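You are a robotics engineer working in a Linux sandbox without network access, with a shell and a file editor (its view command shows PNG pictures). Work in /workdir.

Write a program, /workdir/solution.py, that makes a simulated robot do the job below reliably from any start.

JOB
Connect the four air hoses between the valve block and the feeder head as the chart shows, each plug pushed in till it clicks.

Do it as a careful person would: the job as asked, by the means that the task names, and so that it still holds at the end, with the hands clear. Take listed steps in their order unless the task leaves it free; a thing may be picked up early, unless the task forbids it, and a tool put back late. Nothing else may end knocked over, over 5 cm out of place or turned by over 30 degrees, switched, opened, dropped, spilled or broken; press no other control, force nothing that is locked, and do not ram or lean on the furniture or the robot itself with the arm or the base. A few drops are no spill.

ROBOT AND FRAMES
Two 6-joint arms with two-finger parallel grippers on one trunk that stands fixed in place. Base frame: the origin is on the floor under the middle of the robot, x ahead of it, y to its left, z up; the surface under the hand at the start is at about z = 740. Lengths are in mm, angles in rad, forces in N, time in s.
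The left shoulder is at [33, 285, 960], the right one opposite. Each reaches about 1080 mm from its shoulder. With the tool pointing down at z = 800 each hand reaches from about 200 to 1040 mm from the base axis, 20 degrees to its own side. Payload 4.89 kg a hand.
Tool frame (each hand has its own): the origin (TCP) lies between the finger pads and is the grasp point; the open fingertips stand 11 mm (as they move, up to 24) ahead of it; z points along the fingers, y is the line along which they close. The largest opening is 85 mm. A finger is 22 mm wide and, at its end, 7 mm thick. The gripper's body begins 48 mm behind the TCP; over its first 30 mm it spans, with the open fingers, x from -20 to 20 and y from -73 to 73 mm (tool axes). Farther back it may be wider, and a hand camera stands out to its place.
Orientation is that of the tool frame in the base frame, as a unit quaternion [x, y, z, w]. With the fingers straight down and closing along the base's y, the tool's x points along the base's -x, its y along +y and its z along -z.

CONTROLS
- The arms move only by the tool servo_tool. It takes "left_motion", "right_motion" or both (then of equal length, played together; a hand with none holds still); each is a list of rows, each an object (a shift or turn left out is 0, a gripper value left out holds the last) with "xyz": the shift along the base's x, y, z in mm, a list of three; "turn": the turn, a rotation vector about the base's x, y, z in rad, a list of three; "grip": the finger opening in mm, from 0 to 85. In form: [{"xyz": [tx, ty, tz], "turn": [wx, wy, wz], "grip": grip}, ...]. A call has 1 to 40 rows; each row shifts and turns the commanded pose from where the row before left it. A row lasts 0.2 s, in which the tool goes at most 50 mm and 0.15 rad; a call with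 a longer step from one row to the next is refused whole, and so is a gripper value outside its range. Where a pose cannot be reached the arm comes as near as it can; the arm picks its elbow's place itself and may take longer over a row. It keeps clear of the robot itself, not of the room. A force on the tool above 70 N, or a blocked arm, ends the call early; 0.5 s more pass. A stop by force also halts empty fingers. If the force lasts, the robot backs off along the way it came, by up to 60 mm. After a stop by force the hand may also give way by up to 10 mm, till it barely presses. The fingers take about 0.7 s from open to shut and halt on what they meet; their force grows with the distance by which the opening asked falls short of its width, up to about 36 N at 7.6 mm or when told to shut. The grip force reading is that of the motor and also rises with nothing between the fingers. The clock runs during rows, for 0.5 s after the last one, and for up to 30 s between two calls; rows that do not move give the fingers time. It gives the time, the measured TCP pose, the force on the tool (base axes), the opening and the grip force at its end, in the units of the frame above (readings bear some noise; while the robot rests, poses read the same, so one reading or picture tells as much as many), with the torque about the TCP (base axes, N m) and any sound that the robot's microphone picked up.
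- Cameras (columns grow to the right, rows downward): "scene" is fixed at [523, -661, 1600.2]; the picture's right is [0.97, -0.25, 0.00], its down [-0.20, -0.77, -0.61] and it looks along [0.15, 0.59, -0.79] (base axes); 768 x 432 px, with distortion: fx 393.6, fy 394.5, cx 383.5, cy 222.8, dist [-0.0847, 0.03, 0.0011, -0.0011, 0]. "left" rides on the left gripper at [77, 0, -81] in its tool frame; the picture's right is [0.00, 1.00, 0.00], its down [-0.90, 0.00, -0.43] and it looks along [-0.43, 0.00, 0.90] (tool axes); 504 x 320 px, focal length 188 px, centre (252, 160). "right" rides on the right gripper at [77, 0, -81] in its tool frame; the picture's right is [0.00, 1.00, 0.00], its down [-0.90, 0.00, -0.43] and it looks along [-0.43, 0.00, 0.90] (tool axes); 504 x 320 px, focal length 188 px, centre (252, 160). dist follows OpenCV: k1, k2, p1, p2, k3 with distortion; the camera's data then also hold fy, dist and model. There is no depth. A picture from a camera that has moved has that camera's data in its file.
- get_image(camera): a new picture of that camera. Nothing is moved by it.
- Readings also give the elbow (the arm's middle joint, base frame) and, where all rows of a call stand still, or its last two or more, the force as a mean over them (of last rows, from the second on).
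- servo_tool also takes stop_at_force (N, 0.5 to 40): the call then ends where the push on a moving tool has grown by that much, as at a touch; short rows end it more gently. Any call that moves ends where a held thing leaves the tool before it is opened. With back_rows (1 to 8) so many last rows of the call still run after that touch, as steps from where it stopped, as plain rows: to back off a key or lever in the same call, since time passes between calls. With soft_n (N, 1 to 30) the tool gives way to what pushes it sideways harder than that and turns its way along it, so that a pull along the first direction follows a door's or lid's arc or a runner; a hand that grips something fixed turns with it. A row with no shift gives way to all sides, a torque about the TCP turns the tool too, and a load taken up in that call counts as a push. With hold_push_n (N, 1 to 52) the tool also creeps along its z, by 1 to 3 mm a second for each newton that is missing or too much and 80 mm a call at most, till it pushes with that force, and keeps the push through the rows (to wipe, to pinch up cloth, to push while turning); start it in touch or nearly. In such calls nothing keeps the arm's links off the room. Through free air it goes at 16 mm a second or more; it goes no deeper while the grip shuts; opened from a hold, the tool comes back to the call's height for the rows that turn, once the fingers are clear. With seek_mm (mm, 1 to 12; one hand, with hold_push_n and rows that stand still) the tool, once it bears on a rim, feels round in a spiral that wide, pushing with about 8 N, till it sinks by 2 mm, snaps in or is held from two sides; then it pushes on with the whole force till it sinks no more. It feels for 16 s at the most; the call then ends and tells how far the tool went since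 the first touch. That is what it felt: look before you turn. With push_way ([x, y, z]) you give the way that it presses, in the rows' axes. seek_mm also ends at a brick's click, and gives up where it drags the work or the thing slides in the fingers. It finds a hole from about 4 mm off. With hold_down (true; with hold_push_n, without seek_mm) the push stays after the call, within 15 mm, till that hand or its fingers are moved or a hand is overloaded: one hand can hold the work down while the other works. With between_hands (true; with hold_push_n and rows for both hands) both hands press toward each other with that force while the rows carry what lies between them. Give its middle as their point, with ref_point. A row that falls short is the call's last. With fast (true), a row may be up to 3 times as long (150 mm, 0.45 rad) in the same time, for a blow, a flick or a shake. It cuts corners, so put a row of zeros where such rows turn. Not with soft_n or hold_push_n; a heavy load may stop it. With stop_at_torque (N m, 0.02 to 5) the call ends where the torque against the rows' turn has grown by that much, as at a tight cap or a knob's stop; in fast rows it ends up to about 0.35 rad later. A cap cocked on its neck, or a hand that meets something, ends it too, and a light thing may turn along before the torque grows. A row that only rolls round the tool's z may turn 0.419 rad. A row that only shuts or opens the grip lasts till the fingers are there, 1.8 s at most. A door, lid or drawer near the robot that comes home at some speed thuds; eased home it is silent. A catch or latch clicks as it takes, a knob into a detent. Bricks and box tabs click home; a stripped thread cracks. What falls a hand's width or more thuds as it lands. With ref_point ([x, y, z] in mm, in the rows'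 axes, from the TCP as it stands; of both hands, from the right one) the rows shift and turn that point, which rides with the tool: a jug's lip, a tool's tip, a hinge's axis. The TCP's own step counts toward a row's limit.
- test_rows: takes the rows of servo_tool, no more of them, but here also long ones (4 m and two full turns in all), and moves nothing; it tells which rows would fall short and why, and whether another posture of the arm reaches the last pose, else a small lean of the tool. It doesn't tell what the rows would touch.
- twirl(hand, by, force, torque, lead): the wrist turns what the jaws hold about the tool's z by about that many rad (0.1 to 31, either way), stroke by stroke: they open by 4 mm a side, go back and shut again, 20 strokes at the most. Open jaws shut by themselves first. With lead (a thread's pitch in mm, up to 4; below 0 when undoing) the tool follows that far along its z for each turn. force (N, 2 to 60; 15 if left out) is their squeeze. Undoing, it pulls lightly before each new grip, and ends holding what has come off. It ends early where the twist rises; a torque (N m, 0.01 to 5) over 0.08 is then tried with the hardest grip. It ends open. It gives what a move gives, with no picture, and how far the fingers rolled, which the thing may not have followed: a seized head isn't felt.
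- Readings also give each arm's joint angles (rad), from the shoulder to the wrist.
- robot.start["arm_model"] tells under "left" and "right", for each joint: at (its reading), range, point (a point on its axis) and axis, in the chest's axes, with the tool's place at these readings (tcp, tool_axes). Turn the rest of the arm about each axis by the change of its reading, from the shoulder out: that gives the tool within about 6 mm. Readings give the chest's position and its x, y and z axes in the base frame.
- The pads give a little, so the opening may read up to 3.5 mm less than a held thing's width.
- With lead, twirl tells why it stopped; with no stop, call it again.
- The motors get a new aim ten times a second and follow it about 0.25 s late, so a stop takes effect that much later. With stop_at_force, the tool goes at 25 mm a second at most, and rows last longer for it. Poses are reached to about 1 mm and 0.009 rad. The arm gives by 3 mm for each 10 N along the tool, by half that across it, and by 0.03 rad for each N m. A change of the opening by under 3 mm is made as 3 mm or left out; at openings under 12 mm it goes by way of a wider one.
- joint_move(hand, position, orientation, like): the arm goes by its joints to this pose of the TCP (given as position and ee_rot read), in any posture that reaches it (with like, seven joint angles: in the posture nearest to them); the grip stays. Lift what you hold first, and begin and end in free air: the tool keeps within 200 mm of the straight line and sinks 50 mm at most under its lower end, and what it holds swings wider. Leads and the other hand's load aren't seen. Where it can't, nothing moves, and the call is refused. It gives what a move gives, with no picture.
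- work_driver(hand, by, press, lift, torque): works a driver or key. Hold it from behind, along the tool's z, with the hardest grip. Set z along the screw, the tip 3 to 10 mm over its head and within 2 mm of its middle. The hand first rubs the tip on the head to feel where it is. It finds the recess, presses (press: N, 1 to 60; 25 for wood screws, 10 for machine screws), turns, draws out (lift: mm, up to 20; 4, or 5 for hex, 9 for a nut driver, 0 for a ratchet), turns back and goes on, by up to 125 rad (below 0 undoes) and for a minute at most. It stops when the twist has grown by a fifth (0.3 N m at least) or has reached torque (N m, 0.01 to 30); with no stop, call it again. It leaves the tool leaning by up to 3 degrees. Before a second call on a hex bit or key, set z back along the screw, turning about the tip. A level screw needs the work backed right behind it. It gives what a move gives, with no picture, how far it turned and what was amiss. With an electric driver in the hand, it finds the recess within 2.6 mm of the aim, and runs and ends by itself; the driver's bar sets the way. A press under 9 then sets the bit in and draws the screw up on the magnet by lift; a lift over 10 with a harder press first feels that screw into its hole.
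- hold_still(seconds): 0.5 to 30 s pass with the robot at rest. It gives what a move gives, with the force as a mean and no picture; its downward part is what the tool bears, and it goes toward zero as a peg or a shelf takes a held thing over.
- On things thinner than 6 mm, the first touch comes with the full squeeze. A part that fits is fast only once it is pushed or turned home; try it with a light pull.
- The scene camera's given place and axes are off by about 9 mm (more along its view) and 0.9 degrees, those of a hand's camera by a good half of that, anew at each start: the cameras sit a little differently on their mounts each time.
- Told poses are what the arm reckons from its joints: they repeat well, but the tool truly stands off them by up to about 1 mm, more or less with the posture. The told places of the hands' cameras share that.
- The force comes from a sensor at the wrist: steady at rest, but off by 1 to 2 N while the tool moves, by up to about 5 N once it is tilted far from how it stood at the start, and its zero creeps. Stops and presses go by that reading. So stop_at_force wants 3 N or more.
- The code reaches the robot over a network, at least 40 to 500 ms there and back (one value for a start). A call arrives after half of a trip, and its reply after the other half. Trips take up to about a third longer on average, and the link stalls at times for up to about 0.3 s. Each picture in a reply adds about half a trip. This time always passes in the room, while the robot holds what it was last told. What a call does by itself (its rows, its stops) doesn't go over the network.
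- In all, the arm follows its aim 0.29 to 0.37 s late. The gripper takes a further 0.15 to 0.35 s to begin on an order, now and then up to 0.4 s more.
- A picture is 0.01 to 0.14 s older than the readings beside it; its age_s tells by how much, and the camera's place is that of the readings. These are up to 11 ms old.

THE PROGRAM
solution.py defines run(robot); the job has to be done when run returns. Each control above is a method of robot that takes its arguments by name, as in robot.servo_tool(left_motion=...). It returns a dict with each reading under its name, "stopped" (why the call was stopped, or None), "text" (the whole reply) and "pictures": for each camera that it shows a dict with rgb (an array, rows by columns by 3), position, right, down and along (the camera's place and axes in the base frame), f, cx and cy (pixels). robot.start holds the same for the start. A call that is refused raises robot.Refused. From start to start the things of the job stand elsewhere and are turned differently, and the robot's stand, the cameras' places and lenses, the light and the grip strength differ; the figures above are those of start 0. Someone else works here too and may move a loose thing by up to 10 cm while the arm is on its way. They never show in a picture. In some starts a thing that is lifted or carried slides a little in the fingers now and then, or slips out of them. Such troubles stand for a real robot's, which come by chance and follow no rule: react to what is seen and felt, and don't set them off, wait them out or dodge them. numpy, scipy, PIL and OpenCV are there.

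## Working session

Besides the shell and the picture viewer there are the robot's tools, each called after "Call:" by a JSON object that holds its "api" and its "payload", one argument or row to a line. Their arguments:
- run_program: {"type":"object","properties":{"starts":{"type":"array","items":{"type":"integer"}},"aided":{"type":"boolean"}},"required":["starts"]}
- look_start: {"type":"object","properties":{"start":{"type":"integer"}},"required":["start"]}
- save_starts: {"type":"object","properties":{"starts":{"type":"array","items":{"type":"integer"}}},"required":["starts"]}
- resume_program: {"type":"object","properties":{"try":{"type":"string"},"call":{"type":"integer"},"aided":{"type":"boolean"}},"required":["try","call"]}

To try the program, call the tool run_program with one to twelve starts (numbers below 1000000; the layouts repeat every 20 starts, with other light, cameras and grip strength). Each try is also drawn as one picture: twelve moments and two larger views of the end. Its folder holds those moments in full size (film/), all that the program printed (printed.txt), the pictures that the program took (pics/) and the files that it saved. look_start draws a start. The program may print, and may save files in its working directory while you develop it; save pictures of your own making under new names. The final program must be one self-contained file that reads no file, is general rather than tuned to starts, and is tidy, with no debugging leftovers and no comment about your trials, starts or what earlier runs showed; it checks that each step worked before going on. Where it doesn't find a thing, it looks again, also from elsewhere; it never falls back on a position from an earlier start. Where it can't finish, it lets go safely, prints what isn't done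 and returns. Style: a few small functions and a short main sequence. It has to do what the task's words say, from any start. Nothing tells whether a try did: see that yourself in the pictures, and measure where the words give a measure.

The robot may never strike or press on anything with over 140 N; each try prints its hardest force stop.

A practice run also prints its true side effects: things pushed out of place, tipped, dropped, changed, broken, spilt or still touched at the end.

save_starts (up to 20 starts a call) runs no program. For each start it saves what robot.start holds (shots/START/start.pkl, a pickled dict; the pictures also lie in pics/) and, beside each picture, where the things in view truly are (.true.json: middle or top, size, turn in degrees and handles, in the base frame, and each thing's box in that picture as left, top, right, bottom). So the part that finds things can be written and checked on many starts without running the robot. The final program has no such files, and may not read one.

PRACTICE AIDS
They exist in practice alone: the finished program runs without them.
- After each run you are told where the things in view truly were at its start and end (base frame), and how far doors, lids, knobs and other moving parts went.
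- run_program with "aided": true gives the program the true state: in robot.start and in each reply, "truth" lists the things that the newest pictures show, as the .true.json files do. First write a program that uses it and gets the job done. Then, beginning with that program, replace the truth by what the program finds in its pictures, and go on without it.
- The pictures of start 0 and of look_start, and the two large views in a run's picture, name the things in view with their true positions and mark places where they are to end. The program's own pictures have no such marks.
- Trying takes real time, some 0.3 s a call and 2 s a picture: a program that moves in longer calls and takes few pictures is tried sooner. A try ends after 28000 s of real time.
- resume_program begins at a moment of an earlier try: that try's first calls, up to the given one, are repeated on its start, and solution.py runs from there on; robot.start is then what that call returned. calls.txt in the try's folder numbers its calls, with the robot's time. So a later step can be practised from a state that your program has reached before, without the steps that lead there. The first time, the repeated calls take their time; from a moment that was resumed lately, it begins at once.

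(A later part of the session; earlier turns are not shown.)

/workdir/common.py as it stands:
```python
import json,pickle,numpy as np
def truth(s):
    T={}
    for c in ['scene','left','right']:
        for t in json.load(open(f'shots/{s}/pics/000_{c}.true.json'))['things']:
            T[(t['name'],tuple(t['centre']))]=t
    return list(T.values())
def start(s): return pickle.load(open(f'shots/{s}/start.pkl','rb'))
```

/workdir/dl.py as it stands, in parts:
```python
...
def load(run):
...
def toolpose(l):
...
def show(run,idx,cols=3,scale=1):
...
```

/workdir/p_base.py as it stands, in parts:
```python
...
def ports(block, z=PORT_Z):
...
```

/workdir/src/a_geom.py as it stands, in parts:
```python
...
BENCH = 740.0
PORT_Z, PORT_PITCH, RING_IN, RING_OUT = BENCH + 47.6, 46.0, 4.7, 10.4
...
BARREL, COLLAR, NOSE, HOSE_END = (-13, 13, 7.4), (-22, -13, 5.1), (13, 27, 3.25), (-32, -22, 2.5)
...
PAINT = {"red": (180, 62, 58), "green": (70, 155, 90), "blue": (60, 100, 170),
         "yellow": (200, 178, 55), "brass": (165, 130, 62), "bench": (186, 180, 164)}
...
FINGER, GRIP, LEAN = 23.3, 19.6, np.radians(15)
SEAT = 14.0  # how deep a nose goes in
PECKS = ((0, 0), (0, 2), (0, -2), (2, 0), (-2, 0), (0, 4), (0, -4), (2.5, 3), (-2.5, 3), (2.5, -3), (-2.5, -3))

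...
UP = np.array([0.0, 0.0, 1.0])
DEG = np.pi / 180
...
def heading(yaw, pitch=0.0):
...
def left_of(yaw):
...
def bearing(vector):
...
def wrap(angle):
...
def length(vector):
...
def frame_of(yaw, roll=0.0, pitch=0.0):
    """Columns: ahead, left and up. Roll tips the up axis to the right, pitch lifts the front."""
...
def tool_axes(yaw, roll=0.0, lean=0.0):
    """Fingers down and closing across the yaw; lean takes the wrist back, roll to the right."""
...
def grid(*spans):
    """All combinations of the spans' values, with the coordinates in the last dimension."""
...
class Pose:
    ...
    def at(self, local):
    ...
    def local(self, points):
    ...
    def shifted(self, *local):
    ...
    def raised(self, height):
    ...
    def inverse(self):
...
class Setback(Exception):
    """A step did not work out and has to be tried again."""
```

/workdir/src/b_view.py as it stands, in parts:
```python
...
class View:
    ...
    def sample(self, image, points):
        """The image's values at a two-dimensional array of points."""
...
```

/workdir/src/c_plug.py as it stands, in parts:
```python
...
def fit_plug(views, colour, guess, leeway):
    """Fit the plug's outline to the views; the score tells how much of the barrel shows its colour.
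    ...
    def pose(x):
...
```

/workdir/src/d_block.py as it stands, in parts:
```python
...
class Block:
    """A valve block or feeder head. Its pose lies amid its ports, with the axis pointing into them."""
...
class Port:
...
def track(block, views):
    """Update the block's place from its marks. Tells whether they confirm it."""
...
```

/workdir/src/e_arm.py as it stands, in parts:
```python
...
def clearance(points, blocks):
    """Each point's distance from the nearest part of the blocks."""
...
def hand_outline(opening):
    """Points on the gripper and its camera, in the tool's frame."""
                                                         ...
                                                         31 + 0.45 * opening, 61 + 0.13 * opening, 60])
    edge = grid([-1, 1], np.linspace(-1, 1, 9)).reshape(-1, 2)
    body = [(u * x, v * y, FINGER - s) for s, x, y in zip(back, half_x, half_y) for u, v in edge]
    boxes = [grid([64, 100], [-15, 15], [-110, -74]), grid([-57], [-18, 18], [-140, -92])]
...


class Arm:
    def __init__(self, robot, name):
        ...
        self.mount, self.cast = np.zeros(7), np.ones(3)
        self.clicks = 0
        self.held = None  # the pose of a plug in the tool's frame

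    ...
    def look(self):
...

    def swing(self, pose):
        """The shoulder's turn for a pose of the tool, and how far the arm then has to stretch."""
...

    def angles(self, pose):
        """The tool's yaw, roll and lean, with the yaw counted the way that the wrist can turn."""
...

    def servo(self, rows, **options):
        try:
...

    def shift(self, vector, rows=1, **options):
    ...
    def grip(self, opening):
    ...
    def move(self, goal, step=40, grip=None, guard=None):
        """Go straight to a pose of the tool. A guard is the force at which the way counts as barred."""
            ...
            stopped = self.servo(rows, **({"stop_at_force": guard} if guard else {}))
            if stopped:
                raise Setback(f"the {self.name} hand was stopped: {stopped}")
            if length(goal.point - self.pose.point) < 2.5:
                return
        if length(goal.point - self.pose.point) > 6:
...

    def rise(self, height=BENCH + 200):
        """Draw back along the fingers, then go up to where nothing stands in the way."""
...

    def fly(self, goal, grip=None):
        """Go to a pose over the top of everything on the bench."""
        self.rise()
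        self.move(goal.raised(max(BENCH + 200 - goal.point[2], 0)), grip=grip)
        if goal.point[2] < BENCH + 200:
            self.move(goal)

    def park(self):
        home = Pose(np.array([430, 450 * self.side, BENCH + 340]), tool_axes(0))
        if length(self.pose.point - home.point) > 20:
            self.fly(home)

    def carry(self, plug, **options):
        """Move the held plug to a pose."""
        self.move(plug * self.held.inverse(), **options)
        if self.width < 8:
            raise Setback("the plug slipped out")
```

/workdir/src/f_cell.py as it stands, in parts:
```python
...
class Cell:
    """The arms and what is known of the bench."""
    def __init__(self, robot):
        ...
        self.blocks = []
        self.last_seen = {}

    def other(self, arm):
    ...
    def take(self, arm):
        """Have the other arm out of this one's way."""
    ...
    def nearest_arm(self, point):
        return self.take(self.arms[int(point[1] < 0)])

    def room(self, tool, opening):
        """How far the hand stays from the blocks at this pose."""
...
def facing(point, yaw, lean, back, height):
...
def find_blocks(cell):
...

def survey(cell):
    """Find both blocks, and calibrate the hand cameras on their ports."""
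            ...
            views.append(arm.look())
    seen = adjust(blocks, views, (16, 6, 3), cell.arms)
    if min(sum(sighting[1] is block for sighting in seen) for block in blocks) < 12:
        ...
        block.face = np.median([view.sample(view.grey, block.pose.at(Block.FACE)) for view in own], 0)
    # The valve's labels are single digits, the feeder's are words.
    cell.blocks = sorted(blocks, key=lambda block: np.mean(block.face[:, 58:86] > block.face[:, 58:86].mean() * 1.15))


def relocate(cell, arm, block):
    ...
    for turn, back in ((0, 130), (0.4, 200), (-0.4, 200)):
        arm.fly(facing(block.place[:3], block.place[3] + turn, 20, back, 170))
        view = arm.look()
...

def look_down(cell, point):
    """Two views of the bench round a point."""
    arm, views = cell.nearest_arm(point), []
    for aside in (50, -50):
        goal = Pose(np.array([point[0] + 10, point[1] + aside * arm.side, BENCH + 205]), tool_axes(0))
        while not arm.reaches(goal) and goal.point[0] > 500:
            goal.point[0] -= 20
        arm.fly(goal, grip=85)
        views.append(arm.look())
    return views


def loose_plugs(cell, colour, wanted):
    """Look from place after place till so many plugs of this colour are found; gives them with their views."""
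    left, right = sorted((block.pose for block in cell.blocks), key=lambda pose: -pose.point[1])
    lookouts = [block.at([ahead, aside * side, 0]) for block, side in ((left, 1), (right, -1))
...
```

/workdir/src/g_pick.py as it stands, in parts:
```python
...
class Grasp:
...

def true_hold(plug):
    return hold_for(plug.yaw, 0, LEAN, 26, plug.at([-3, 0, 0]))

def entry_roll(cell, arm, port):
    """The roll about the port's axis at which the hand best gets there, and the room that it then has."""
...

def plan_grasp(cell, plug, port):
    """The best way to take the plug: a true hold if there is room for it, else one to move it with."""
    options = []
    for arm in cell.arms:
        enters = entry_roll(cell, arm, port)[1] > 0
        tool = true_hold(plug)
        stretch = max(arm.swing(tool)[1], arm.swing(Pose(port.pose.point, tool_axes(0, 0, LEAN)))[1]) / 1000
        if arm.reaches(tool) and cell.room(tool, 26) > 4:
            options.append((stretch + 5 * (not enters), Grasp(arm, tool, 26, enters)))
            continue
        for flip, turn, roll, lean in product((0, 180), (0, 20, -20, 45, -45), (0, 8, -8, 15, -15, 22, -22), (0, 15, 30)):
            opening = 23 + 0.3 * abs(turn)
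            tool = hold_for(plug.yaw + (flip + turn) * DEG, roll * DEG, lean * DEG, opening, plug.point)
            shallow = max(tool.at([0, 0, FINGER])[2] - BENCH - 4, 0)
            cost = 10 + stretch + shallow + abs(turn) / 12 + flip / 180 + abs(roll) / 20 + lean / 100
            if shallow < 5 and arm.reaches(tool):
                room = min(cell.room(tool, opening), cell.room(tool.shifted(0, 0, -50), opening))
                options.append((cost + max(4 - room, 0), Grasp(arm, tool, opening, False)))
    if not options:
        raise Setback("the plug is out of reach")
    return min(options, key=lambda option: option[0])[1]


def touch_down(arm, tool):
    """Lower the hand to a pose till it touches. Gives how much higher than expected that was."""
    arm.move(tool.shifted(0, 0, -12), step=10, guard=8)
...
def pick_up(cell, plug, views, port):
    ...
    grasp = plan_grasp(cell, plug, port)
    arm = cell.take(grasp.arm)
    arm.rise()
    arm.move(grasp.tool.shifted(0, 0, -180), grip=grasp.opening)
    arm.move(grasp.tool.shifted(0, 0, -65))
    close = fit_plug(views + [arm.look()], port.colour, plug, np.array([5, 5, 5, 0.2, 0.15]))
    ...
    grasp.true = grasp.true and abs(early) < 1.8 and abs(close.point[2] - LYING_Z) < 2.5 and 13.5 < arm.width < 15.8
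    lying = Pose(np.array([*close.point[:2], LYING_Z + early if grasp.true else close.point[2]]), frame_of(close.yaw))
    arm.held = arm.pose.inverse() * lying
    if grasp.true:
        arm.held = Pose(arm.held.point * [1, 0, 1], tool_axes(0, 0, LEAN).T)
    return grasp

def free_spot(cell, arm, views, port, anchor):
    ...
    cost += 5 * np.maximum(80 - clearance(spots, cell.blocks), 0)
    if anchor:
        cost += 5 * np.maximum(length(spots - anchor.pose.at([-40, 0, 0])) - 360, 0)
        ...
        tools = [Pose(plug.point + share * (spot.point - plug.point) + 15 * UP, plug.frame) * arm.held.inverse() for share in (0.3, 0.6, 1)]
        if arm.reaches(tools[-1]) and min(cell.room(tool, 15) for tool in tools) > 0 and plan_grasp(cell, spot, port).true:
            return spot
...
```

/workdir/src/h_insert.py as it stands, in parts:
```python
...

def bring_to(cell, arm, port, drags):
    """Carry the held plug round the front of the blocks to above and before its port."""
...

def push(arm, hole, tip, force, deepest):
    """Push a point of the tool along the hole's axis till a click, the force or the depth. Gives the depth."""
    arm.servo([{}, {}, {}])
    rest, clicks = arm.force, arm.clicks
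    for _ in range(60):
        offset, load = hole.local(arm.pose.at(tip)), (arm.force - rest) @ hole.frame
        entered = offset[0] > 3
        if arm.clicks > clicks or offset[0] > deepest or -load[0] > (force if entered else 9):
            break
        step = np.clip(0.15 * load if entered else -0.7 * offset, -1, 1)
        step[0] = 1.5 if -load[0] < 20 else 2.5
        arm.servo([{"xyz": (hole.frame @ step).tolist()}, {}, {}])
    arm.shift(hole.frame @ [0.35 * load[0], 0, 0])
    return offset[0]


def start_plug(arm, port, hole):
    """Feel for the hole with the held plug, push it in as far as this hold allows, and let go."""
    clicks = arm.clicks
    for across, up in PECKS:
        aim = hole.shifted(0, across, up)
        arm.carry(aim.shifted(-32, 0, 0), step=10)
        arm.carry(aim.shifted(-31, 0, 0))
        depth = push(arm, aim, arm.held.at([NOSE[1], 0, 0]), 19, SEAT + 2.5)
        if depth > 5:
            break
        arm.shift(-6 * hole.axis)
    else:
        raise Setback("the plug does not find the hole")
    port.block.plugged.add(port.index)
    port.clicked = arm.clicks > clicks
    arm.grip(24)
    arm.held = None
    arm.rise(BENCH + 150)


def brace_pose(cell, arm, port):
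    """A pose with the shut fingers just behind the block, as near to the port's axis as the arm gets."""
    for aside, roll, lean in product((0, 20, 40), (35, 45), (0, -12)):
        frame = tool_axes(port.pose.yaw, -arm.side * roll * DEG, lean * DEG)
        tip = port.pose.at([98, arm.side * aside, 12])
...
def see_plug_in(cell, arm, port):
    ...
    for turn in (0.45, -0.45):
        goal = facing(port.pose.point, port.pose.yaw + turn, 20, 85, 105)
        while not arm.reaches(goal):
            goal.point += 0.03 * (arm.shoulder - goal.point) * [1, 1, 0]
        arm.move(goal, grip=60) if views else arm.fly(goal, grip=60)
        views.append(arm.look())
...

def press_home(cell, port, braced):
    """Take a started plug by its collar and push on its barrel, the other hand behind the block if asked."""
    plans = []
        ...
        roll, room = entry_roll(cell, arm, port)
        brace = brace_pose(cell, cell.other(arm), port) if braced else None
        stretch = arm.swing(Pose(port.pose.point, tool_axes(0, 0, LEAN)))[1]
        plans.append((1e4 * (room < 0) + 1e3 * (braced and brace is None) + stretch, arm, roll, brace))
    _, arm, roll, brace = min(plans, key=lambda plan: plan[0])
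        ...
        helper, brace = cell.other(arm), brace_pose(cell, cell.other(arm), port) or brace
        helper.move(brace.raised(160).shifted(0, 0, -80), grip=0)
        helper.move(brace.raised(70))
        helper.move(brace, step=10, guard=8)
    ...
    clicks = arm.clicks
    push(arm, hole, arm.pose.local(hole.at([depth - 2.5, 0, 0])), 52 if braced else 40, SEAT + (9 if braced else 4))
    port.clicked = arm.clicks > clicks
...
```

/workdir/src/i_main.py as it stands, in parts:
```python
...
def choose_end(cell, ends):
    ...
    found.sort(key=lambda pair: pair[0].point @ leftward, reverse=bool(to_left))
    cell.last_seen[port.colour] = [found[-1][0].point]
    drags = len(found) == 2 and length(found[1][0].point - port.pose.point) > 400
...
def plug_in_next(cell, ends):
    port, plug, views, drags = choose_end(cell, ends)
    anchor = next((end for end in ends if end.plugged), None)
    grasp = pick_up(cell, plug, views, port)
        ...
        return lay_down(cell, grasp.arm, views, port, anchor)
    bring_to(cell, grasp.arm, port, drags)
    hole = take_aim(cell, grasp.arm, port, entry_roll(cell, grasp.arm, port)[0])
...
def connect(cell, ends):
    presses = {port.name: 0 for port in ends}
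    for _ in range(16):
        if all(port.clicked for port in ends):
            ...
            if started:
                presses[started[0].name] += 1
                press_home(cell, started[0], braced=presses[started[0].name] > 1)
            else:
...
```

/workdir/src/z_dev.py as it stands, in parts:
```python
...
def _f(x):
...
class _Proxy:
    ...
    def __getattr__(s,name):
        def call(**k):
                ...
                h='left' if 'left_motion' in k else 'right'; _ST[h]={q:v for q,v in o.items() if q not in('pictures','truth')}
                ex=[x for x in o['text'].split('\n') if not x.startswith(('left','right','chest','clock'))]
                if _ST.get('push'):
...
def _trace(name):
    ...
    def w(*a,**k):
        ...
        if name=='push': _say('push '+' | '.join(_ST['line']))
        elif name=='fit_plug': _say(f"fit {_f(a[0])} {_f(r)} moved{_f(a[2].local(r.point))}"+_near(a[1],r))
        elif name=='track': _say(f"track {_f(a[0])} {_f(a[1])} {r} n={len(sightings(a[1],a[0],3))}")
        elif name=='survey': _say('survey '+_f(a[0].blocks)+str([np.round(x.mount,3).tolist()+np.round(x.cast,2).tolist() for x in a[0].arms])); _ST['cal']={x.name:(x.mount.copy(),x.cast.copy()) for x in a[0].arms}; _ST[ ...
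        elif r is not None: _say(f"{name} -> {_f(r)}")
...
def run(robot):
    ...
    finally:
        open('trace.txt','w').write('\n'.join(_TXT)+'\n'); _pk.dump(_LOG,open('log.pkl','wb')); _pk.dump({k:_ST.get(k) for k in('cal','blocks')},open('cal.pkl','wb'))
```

View /workdir/v/m.png

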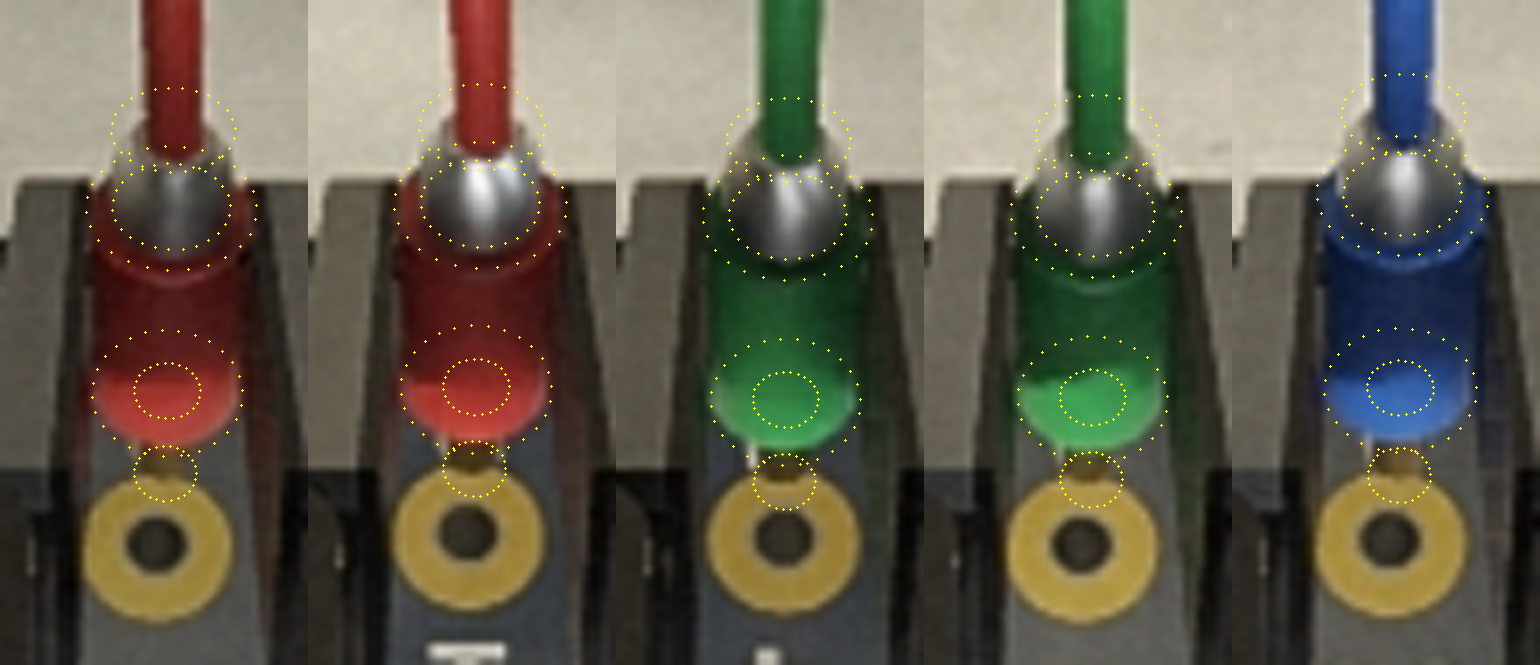

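```bash
cd /workdir && cat > t6.py <<'E'
from dl import *
import dl
L,V,C=load('runs/011_start1')
for col in((-22,-13,5.1),(-21.5,-13,4.6)):
  dl.COLLAR=col; print(col)
  for k,c in((14,'red'),(31,'red'),(40,'green'),(51,'green'),(60,'blue'),(157,'yellow')):
    v=V[k]; g=toolpose(L[k])*Pose(np.array([-2.9,0,20.4]),tool_axes(0,0,LEAN).T)
    t=min([t for t in L[k]['truth'] if t['name']==c+' plug'],key=lambda t:length(t['centre']-g.point))
    tc=np.array(t['centre'])-2.5*heading((t['yaw']+90)*DEG,(t['tilt']-90)*DEG)
    s=f"{k} true {g.local(tc)} {t['tilt']-90} g{g.pitch/DEG:.1f}"
    for lee in([3,.3,.25,.01,.05],[3,.3,3,.01,.1]):
        q=fit_plug([v],c,g,np.array(lee)); s+=f" | {g.local(q.point)} {q.pitch/DEG:.1f} {q.score:.2f}"
    print(s)
show('runs/011_start1',[49,58,157],3)
E
python3 t6.py
```

```text
(-22, -13, 5.1)
14 true [ 0.4 -0.3 -0.3] 0 g0.2 | [-1.4  0.   0. ] -0.0 0.88 | [-2.4 -0.   0.7] -0.4 0.88
31 true [ 0.1 -0.2  0.2] 0 g-0.1 | [-0.6 -0.1  0.1] -0.5 0.89 | [-2.  -0.2  1. ] -1.0 0.89
40 true [ 0.3 -0.1  0.6] 0 g-0.3 | [ 0.4 -0.1  0.1] 0.3 0.85 | [-2.6 -0.1  2.1] -0.8 0.84
51 true [0.9 0.5 0.2] 0 g0.2 | [-0.3  0.5  0. ] 0.6 0.84 | [-1.2  0.5  0.6] 0.4 0.84
60 true [-0.8  0.4  0.2] 2 g-0.1 | [-2.3  0.2  0. ] 1.6 0.89 | [-2.7  0.2  0.3] 1.5 0.89
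157 true [ 0.7  0.2 -1. ] 4 g0.0 | [-5.4  0.1  1.9] 0.8 0.84 | [-8.4  0.3  4.1] -0.5 0.83
(-21.5, -13, 4.6)
14 true [ 0.4 -0.3 -0.3] 0 g0.2 | [-1.2 -0.   0.1] -0.6 0.88 | [-3.5 -0.   1.7] -1.4 0.87
31 true [ 0.1 -0.2  0.2] 0 g-0.1 | [-0.9 -0.2  0.5] -1.0 0.89 | [-4.  -0.2  2.6] -2.2 0.88
40 true [ 0.3 -0.1  0.6] 0 g-0.3 | [ 0.6 -0.1  0.2] -0.1 0.85 | [-3.  -0.1  2.6] -1.5 0.84
51 true [0.9 0.5 0.2] 0 g0.2 | [0.  0.5 0. ] 0.1 0.83 | [-1.1  0.4  0.8] -0.2 0.83
60 true [-0.8  0.4  0.2] 2 g-0.1 | [-2.   0.2  0.1] 1.1 0.88 | [-3.5  0.2  1.1] 0.6 0.88
157 true [ 0.7  0.2 -1. ] 4 g0.0 | [-8.2  0.3  4.2] -0.8 0.82 | [-10.3   0.4   5.8] -1.7 0.82
```

View /workdir/v/m.png

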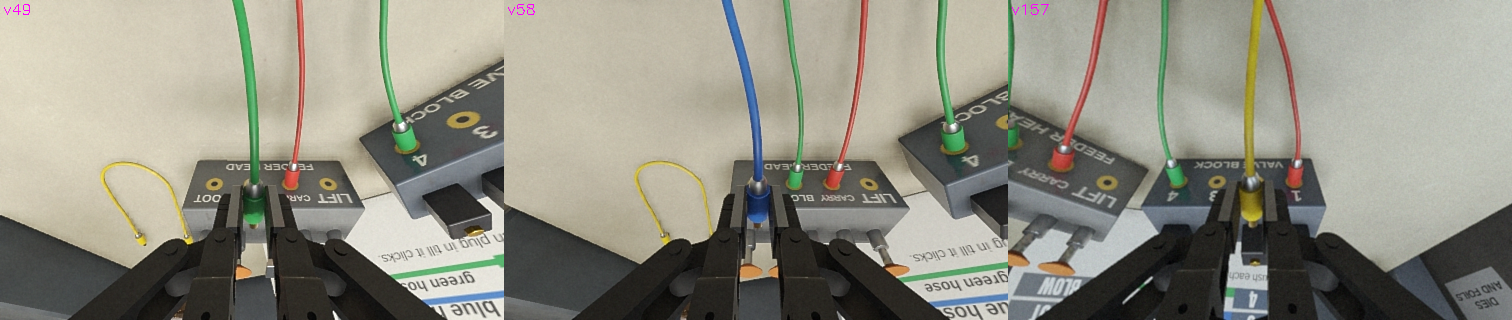

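```bash
cd /workdir && cat > t7.py <<'E'
from dl import *
from common import start
class Rb: pass
r=Rb(); r.start=start(1)
L,V,C=load('runs/011_start1')
cell=Cell(r); cell.blocks=[Block(p) for p,f in C['blocks']]; cell.blocks[1].plugged={1}
port=Port('1','red',cell.blocks[0],0)
for p in (Pose(np.array([649,122.1,747.2]),frame_of(-39*DEG)),):
    g=plan_grasp(cell,p,port); print(g.arm.name,g.arm.angles(g.tool)/DEG,g.opening,cell.room(g.tool,g.opening),g.tool.point, clearance(p.point,cell.blocks))
    for dz in(0,7):
        P=g.tool.raised(dz).at(hand_outline(g.opening)); c=clearance(P,cell.blocks); k=c.argmin(); print(c[k],hand_outline(g.opening)[k],[b.pose.local(P[k]) for b in cell.blocks])
show('runs/011_start1',[16,18,27],3)
E
python3 t7.py
```

```text
left [-39.  15.   0.] 23.0 7.418653276884392 [645.4 117.7 768.3] 29.56488744400591
7.418653276884392 [-20.  -28.3 -24.7] [array([ -45.6, -154.3,   -3. ]), array([-45.4,  30.3,  -2.5])]
7.418653276884392 [-20.  -28.3 -24.7] [array([ -45.6, -154.3,    4. ]), array([-45.4,  30.3,   4.5])]
```

View /workdir/v/m.png

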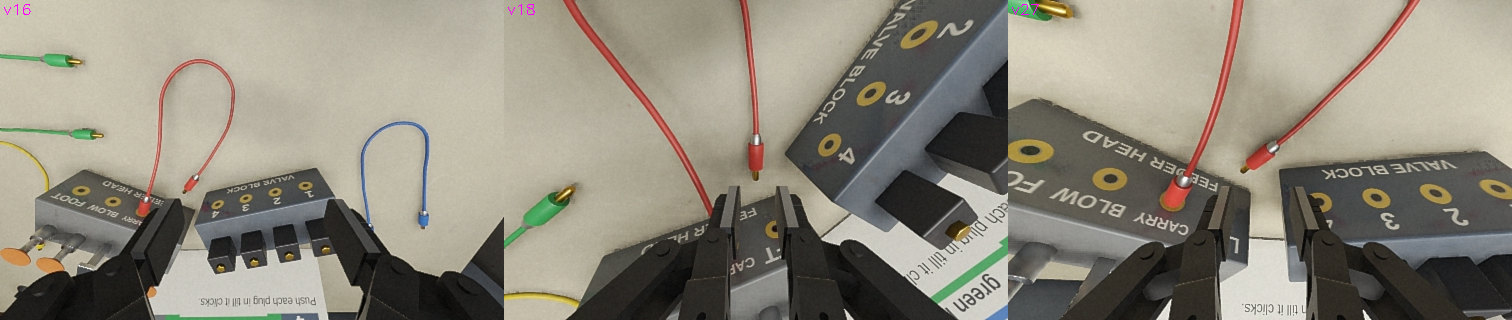

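```bash
cd /workdir && python3 - <<'E'
def sub(f,a,b,n=1):
    p='src/'+f; s=open(p).read(); assert s.count(a)>=1,(f,a); open(p,'w').write(s.replace(a,b))
def between(f,a,b,new):
    p='src/'+f; s=open(p).read(); i=s.index(a); j=s.index(b,i) if b else len(s); open(p,'w').write(s[:i]+new+s[j:])
open('ed.py','w').write('''def sub(f,a,b):
    p='/workdir/src/'+f; s=open(p).read(); assert s.count(a)==1,(f,a,s.count(a)); open(p,'w').write(s.replace(a,b))
def between(f,a,b,new):
    p='/workdir/src/'+f; s=open(p).read(); i=s.index(a); j=s.index(b,i) if b else len(s); open(p,'w').write(s[:i]+new+s[j:])
''')
sub('e_arm.py','''    edge = grid([-1, 1], np.linspace(-1, 1, 9)).reshape(-1, 2)
''','''    edge = [(u, v) for u, v in product(np.linspace(-1, 1, 7), np.linspace(-1, 1, 9)) if max(abs(u), abs(v)) == 1]
''')
sub('e_arm.py','''        self.clicks = 0
''','''        self.corner = None  # beyond this x and y stand the machines beside the bench
        self.clicks = 0
''')
between('e_arm.py','    def swing(','    def servo(','''    def forearm(self, pose):
        """The shoulder's turn for a pose of the tool, and the forearm's end as seen from the shoulder."""
        wrist = pose.at([0, 0, -242]) - self.shoulder
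        turn = bearing(wrist) + self.side * np.arcsin(min(134 / length(wrist[:2]), 1))
        link = np.cross(pose.frame[:, 2], left_of(turn))
        return turn, wrist + 134 * self.side * left_of(turn) - 100 * link / length(link)

    def stretch(self, pose):
        return length(self.forearm(pose)[1])

    def angles(self, pose):
        """The tool's yaw, roll and lean, with the yaw counted the way that the wrist can turn."""
        yaw, roll, pitch = Rotation.from_matrix(pose.frame * [-1, 1, -1]).as_euler("ZXY")
        turn = self.forearm(pose)[0]
        return np.array([turn + wrap(yaw - turn), roll, -pitch])

    def reaches(self, pose):
        turn, end = self.forearm(pose)
        links = np.linspace(self.shoulder, self.shoulder + end, 20)[:, :2]
        strikes = self.corner is not None and np.any(np.all((links - self.corner) * [1, self.side] > -70, axis=1))
        return length(end) < 795 and abs(self.angles(pose)[0] - turn) < 2.85 and not strikes

    def within_reach(self, pose):
        """The pose, drawn towards the middle of the robot's front as far as is needed."""
        way = np.array([480, 150 * self.side, pose.point[2]]) - pose.point
        poses = [Pose(pose.point + share * way, pose.frame) for share in np.linspace(0, 1, 30)]
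        return next((pose for pose in poses if self.reaches(pose)), poses[-1])

''')
sub('e_arm.py','''            if stopped:
                raise''','''            if stopped:
                back = start.point - self.pose.point
                self.shift(back * min(1, 15 / (length(back) + 1)), rows=2)
                raise''')
between('e_arm.py','    def fly(','    def carry(','''    def fly(self, goal, grip=None):
        """Go to a pose over the top of everything on the bench."""
        self.park(False)
        self.rise()
        self.move(goal.raised(max(BENCH + 200 - goal.point[2], 0)), grip=grip)
        if goal.point[2] < BENCH + 195:
            self.move(goal)

    def park(self, parked=True):
        """Go to or leave the place beside the robot, by a way that keeps the forearm from the machines."""
        gate, home = (Pose(np.array([x, y * self.side, BENCH + 320]), tool_axes(0)) for x, y in ((410, 270), (370, 460)))
        if parked != (length(self.pose.point - home.point) < 30):
            self.rise()
            self.move(gate)
            if parked:
                self.move(home)

''')
sub('f_cell.py','''        self.last_seen = {}
''','''        self.front = self.middle = None  # the bench's front edge, and its middle from left to right
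        self.last_seen = {}
''')
sub('f_cell.py',"return self.take(self.arms[int(point[1] < 0)])","return self.take(self.arms[int(point[1] < 0.5 * (self.middle or 0))])")
between('f_cell.py','def survey(','    seen = adjust','''def bench_edge(view, start, outward):
    """The point at which the pale bench ends, on the way from a start in a direction."""
    spots = Pose(np.array([*start[:2], BENCH]), frame_of(outward)).at(grid(np.arange(0, 400, 4), np.arange(-60, 61, 6), [0])[:, :, 0])
    grey = np.median(view.sample(view.grey, spots), 1)
    return spots[np.argmax(np.cumsum(grey - 0.7 * np.percentile(grey, 90))), 10]


def survey(cell):
    """Find both blocks and the bench's edges, and calibrate the hand cameras on the ports."""
    blocks, views, tops = find_blocks(cell), [], []
    middle = (blocks[0].place[:3] + blocks[1].place[:3]) / 2
    for arm, block in zip(cell.arms, blocks):
        centre, yaw = block.place[:3], block.place[3]
        cell.take(arm).fly(facing(middle, 0, 35, 150, 150), grip=85)
        views.append(arm.look())
        bench = middle + grid(range(-170, -60, 5), range(-200, 200, 5), [BENCH - PORT_Z])[:, :, 0]
        cast = np.median(views[-1].sample(views[-1].rgb, bench), (0, 1)) * arm.cast / PAINT["bench"]
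        arm.cast = cast / cast[1]
        for turn, lean, back, height in ((0, 30, 90, 85), (0.5, 25, 70, 100), (-0.5, 25, 70, 100), (0, 0, 60, 130)):
            arm.move(facing(centre, yaw + turn, lean, back, height))
            views.append(arm.look())
        arm.move(facing(middle + [0, 250 * arm.side, 0], 0, 0, 170, 280))
        tops.append(arm.look())
''')
sub('f_cell.py','''    # The valve's labels''','''    cell.front = np.mean([bench_edge(view, view.eye + [130, 0, 0], np.pi)[0] for view in tops])
    for arm, view in zip(cell.arms, tops):
        arm.corner = np.array([cell.front + 165, bench_edge(view, [cell.front + 130, view.eye[1] + 100 * arm.side], arm.side * np.pi / 2)[1]])
    cell.middle = np.mean([arm.corner[1] for arm in cell.arms])
    # The valve's labels''')
between('f_cell.py','def look_down(','    hints =','''def look_down(cell, point):
    """Two views of the bench round a point."""
    arm, views = cell.nearest_arm(point), []
    goal = arm.within_reach(Pose(np.array([point[0] + 10, point[1] + 50 * arm.side, BENCH + 205]), tool_axes(0)))
    for aside in (0, -100 * arm.side):
        arm.fly(arm.within_reach(Pose(goal.point + [0, aside, 0], goal.frame)), grip=85)
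        views.append(arm.look())
    return views


def loose_plugs(cell, colour, wanted):
    """Look from place after place till so many plugs of this colour are found; gives them with their views."""
    lookouts = [np.array([cell.front + x, cell.middle + y, BENCH])
                for x, y in ((140, 120), (140, -120), (330, 360), (330, -360), (140, 380), (140, -380), (280, 0))]
''')
sub('f_cell.py',"arm.fly(facing(block.place[:3], block.place[3] + turn, 20, back, 170))","arm.fly(arm.within_reach(facing(block.place[:3], block.place[3] + turn, 20, back, 170)))")

between('g_pick.py','def true_hold(','def entry_roll(','')
between('g_pick.py','def plan_grasp(','def touch_down(','''def plan_grasp(cell, plug, port):
    """The best way to take the plug: a true hold if there is room for it, else one to move it with.

    The fingers may come askew, as the plug swings into line when they shut.
    """
    options = []
    for arm in cell.arms:
        enters = entry_roll(cell, arm, port)[1] > 0
        to_port = arm.stretch(Pose(port.pose.point, tool_axes(0, 0, LEAN)))
        for flip, turn, roll, lean in product((0, 180), range(-60, 61, 10), (0, 8, -8, 15, -15, 22, -22), (15, 0, 30)):
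            opening, yaw = 24 + min(0.3 * abs(turn), 12), plug.yaw + (flip + turn) * DEG
            tool = hold_for(yaw, roll * DEG, lean * DEG, opening, plug.point - (2.5 - abs(turn) / 30) * heading(yaw))
            true = enters and (flip, roll, lean) == (0, 0, 15)
            shallow = max(tool.at([0, 0, FINGER])[2] - BENCH - 4, 0)
            if shallow < 5:
                cost = (turn / 25) ** 2 + 7 * (not true) + shallow + flip / 180 + abs(roll) / 20 + lean / 100
                options.append((cost + max(arm.stretch(tool), to_port) / 1000, Grasp(arm, tool, opening, true)))
    for _, grasp in sorted(options, key=lambda option: option[0]):
        way = [grasp.tool.shifted(0, 0, -back) for back in (0, 40, 80)]
        if all(grasp.arm.reaches(tool) and cell.room(tool, grasp.opening) > 3 for tool in way):
            return grasp
    return None


''')
sub('g_pick.py','''    arm = cell.take(grasp.arm)
    arm.rise()
    arm.move(grasp.tool.shifted(0, 0, -180), grip=grasp.opening)
''','''    if grasp is None:
        raise Setback("there is no room for the fingers at the plug")
    arm = cell.take(grasp.arm)
    arm.fly(grasp.tool.shifted(0, 0, -130).raised(55), grip=grasp.opening)
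''')
sub('g_pick.py','''close.point[2]]), frame_of(close.yaw))
    arm.held = arm.pose.inverse() * lying
    if grasp.true:
        arm.held = Pose(arm.held.point * [1, 0, 1], tool_axes(0, 0, LEAN).T)
''','''close.point[2]]), frame_of(yaw))
    arm.held = arm.pose.inverse() * lying
    arm.held.point[1] = 0
''')
sub('g_pick.py','''    lying = Pose(''','''    yaw = arm.angles(arm.pose)[0]
    yaw += np.pi * (np.cos(yaw - close.yaw) < 0)
    lying = Pose(''')
sub('g_pick.py','''        if arm.reaches(tools[-1]) and min(cell.room(tool, 15) for tool in tools) > 0 and plan_grasp(cell, spot, port).true:''','''        if arm.reaches(tools[-1]) and min(cell.room(tool, 15) for tool in tools) > 0:''')
sub('g_pick.py','''    if anchor:''','''    cost += 5 * np.maximum(cell.front + 70 - spots[:, 0], 0)
    if anchor:''')

between('h_insert.py','def bring_to(','def push(','''def above(port):
    """Where a held plug and the block's face are both in the camera's view, with no ring behind the plug."""
    return port.pose.shifted(-42, PORT_PITCH / 2 * (1 if port.index > 1 else -1), 100)


def bring_to(cell, arm, port):
    """Carry the held plug round the front of the blocks to above its port, with the hose trailing behind."""
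    start, goal = arm.pose * arm.held, above(port)
    arm.carry(start.raised(20), step=8)
    arm.carry(start.raised(80), step=15)
    way = goal.point - start.point
    if abs(way[1]) > 250 or clearance(np.linspace(start.point + 80 * UP, goal.point - 50 * UP, 20)[3:-3], cell.blocks).min() < 25:
        ends = [block.pose.at([0, side, 0]) for block in cell.blocks for side in (100, -100)]
        lane = max(min(x for x, y, _ in ends if abs(y - start.point[1] - way[1] / 2) < abs(way[1]) / 2 + 100) - 70, cell.front + 100)
        along = np.sign(way[1]) * np.pi / 2
        for y, yaw in ((start.point[1] + 0.1 * way[1], 0.7 * along), (goal.point[1] - 0.1 * way[1], 0.7 * along)):
            corner = Pose(np.array([lane, y, start.point[2] + 90]), frame_of(yaw))
            arm.carry(arm.within_reach(corner * arm.held.inverse()) * arm.held, step=20)
    arm.carry(goal, step=20)


def take_aim(cell, arm, port, roll):
    """See how the plug sits in the fingers and where the port is. Gives the pose for the nose at the hole."""
    views = [arm.look()]
    if not track(port.block, views):
        relocate(cell, arm, port.block)
        arm.carry(above(port), step=20)
        views = [arm.look()]
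    plug = fit_plug(views, port.colour, arm.pose * arm.held, np.array([4, 0.2, 0.1, 0.01, 0.06]))
    if plug.score < 0.6:
        raise Setback("the plug does not show in the fingers")
    arm.held = arm.pose.inverse() * plug
    rolled = Pose(np.zeros(3), frame_of(0, roll))
    arm.carry(port.pose.shifted(-69, 0, 70), step=20)
    arm.carry((port.pose * rolled).shifted(-69, 0, 10), step=15)
    if not track(port.block, views + [arm.look()]):
        raise Setback("the port does not show clearly")
    return port.pose * rolled


''')
between('h_insert.py','def push(','def brace_pose(','''def push(arm, hole, tip, force, deepest):
    """Push a point of the tool along the hole's axis till a click, the force or the depth, giving way sideways.

    Gives where the point got to and the force on it there, both in the hole's frame.
    """
    arm.servo([{}, {}, {}])
    rest, clicks = arm.force, arm.clicks
    for _ in range(60):
        offset, load = hole.local(arm.pose.at(tip)), (arm.force - rest) @ hole.frame
        if arm.clicks > clicks or offset[0] > deepest or -load[0] > (force if offset[0] > 3.5 else 9):
            break
        step = np.clip(0.2 * load if offset[0] > 3 or load[0] < -1.5 else -0.7 * offset, -1, 1)
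        step[0] = 1.5 if -load[0] < 20 else 2.5
        arm.servo([{"xyz": (hole.frame @ step).tolist()}, {}, {}])
    arm.shift(hole.frame @ [0.35 * load[0], 0, 0])
    return offset, load


def start_plug(arm, port, hole):
    """Feel for the hole with the held plug, push it in as far as this hold allows, and let go."""
    clicks, nose = arm.clicks, arm.held.at([NOSE[1], 0, 0])
    deepest = min(SEAT + 2, -arm.held.shifted(NOSE[1], 0, 0).local([-11, 0, FINGER])[0] - 1)
    pecks, aim = list(PECKS), hole
    for _ in range(len(PECKS) + 3):
        arm.carry(aim.shifted(-32, 0, 0), step=10)
        arm.carry(aim.shifted(-31, 0, 0))
        offset, load = push(arm, aim, nose, 19, deepest)
        if offset[0] > 5 or not pecks:
            break
        arm.shift(-6 * hole.axis)
        # On the hole's bevel the sideways force points to its middle.
        on_bevel = length(load[1:]) > 0.3 * abs(load[0]) and offset[0] > 0.5
        aim = aim.shifted(0, *(offset + load / length(load[1:]))[1:]) if on_bevel else hole.shifted(0, *pecks.pop(0))
    if offset[0] <= 5:
        raise Setback("the plug does not find the hole")
    port.block.plugged.add(port.index)
    port.clicked = arm.clicks > clicks
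    arm.grip(24)
    arm.held = None
    arm.rise(BENCH + 150)


''')
sub('a_geom.py','((0, 0), (0, 2), (0, -2),','((0, 2), (0, -2),')
sub('h_insert.py','''        goal = facing(port.pose.point, port.pose.yaw + turn, 20, 85, 105)
        while not arm.reaches(goal):
            goal.point += 0.03 * (arm.shoulder - goal.point) * [1, 1, 0]
''','''        goal = arm.within_reach(facing(port.pose.point, port.pose.yaw + turn, 20, 85, 105))
''')
sub('h_insert.py',"def press_home(cell, port, braced):","def press_home(cell, port):")
sub('h_insert.py',"the other hand behind the block if asked","with the other hand behind the block")
sub('h_insert.py',"brace = brace_pose(cell, cell.other(arm), port) if braced else None","brace = brace_pose(cell, cell.other(arm), port)")
sub('h_insert.py',"stretch = arm.swing(Pose(port.pose.point, tool_axes(0, 0, LEAN)))[1]","stretch = arm.stretch(Pose(port.pose.point, tool_axes(0, 0, LEAN)))")
sub('h_insert.py',"1e3 * (braced and brace is None)","1e3 * (brace is None)")
sub('h_insert.py',"52 if braced else 40, SEAT + (9 if braced else 4))","52, SEAT + (4 if brace is None else 9))")
sub('h_insert.py',"        helper.move(brace.raised(160).shifted(0, 0, -80), grip=0)\n","        helper.fly(brace.raised(130).shifted(0, 0, -60), grip=0)\n")
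between('i_main.py',"    cell.last_seen[port.colour] = [found[-1]","    anchor =",'''    cell.last_seen[port.colour] = [(found[-1][0].point + 2 * port.pose.at([-130, 0, 0])) / 3]
    return port, *found[0]


def plug_in_next(cell, ends):
    port, plug, views = choose_end(cell, ends)
''')
sub('i_main.py',"bring_to(cell, grasp.arm, port, drags)","bring_to(cell, grasp.arm, port)")
sub('i_main.py','''    presses = {port.name: 0 for port in ends}
    for _ in range(16):''','''    for _ in range(9):''')
sub('i_main.py','''                presses[started[0].name] += 1
                press_home(cell, started[0], braced=presses[started[0].name] > 1)''','''                press_home(cell, started[0])''')
sub('z_dev.py',"""_say('survey '+_f(a[0].blocks)+""","""_say('survey '+_f(a[0].blocks)+_f([x.corner for x in a[0].arms])+""")
sub('z_dev.py',"if not x.startswith(('left','right','chest','clock'))]","if not x.startswith(('left','right','chest','clock','hardest','stops so'))]")
sub('z_dev.py',"""+_near(a[1],r))
""","""+_near(a[1],r)+(' free '+(lambda q:_f(a[2].local(q.point))+f'{q.pitch/DEG:.1f}')(fn(*a[:3],np.array([4,.2,4,.01,.1]))) if a[3][2]<1 else ''))
""")
sub('z_dev.py',"""_pk.dump(_LOG,open('log.pkl','wb'))""","""_pk.dump([dict(l,rgb=np.asarray(l['rgb'],np.uint8)) for l in _LOG],open('log.pkl','wb'))""")
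E
./build.sh && df -h . | tail -1
```

```text
1034 solution.py
/dev/vda        252G  1.8G   80G   3% /
```

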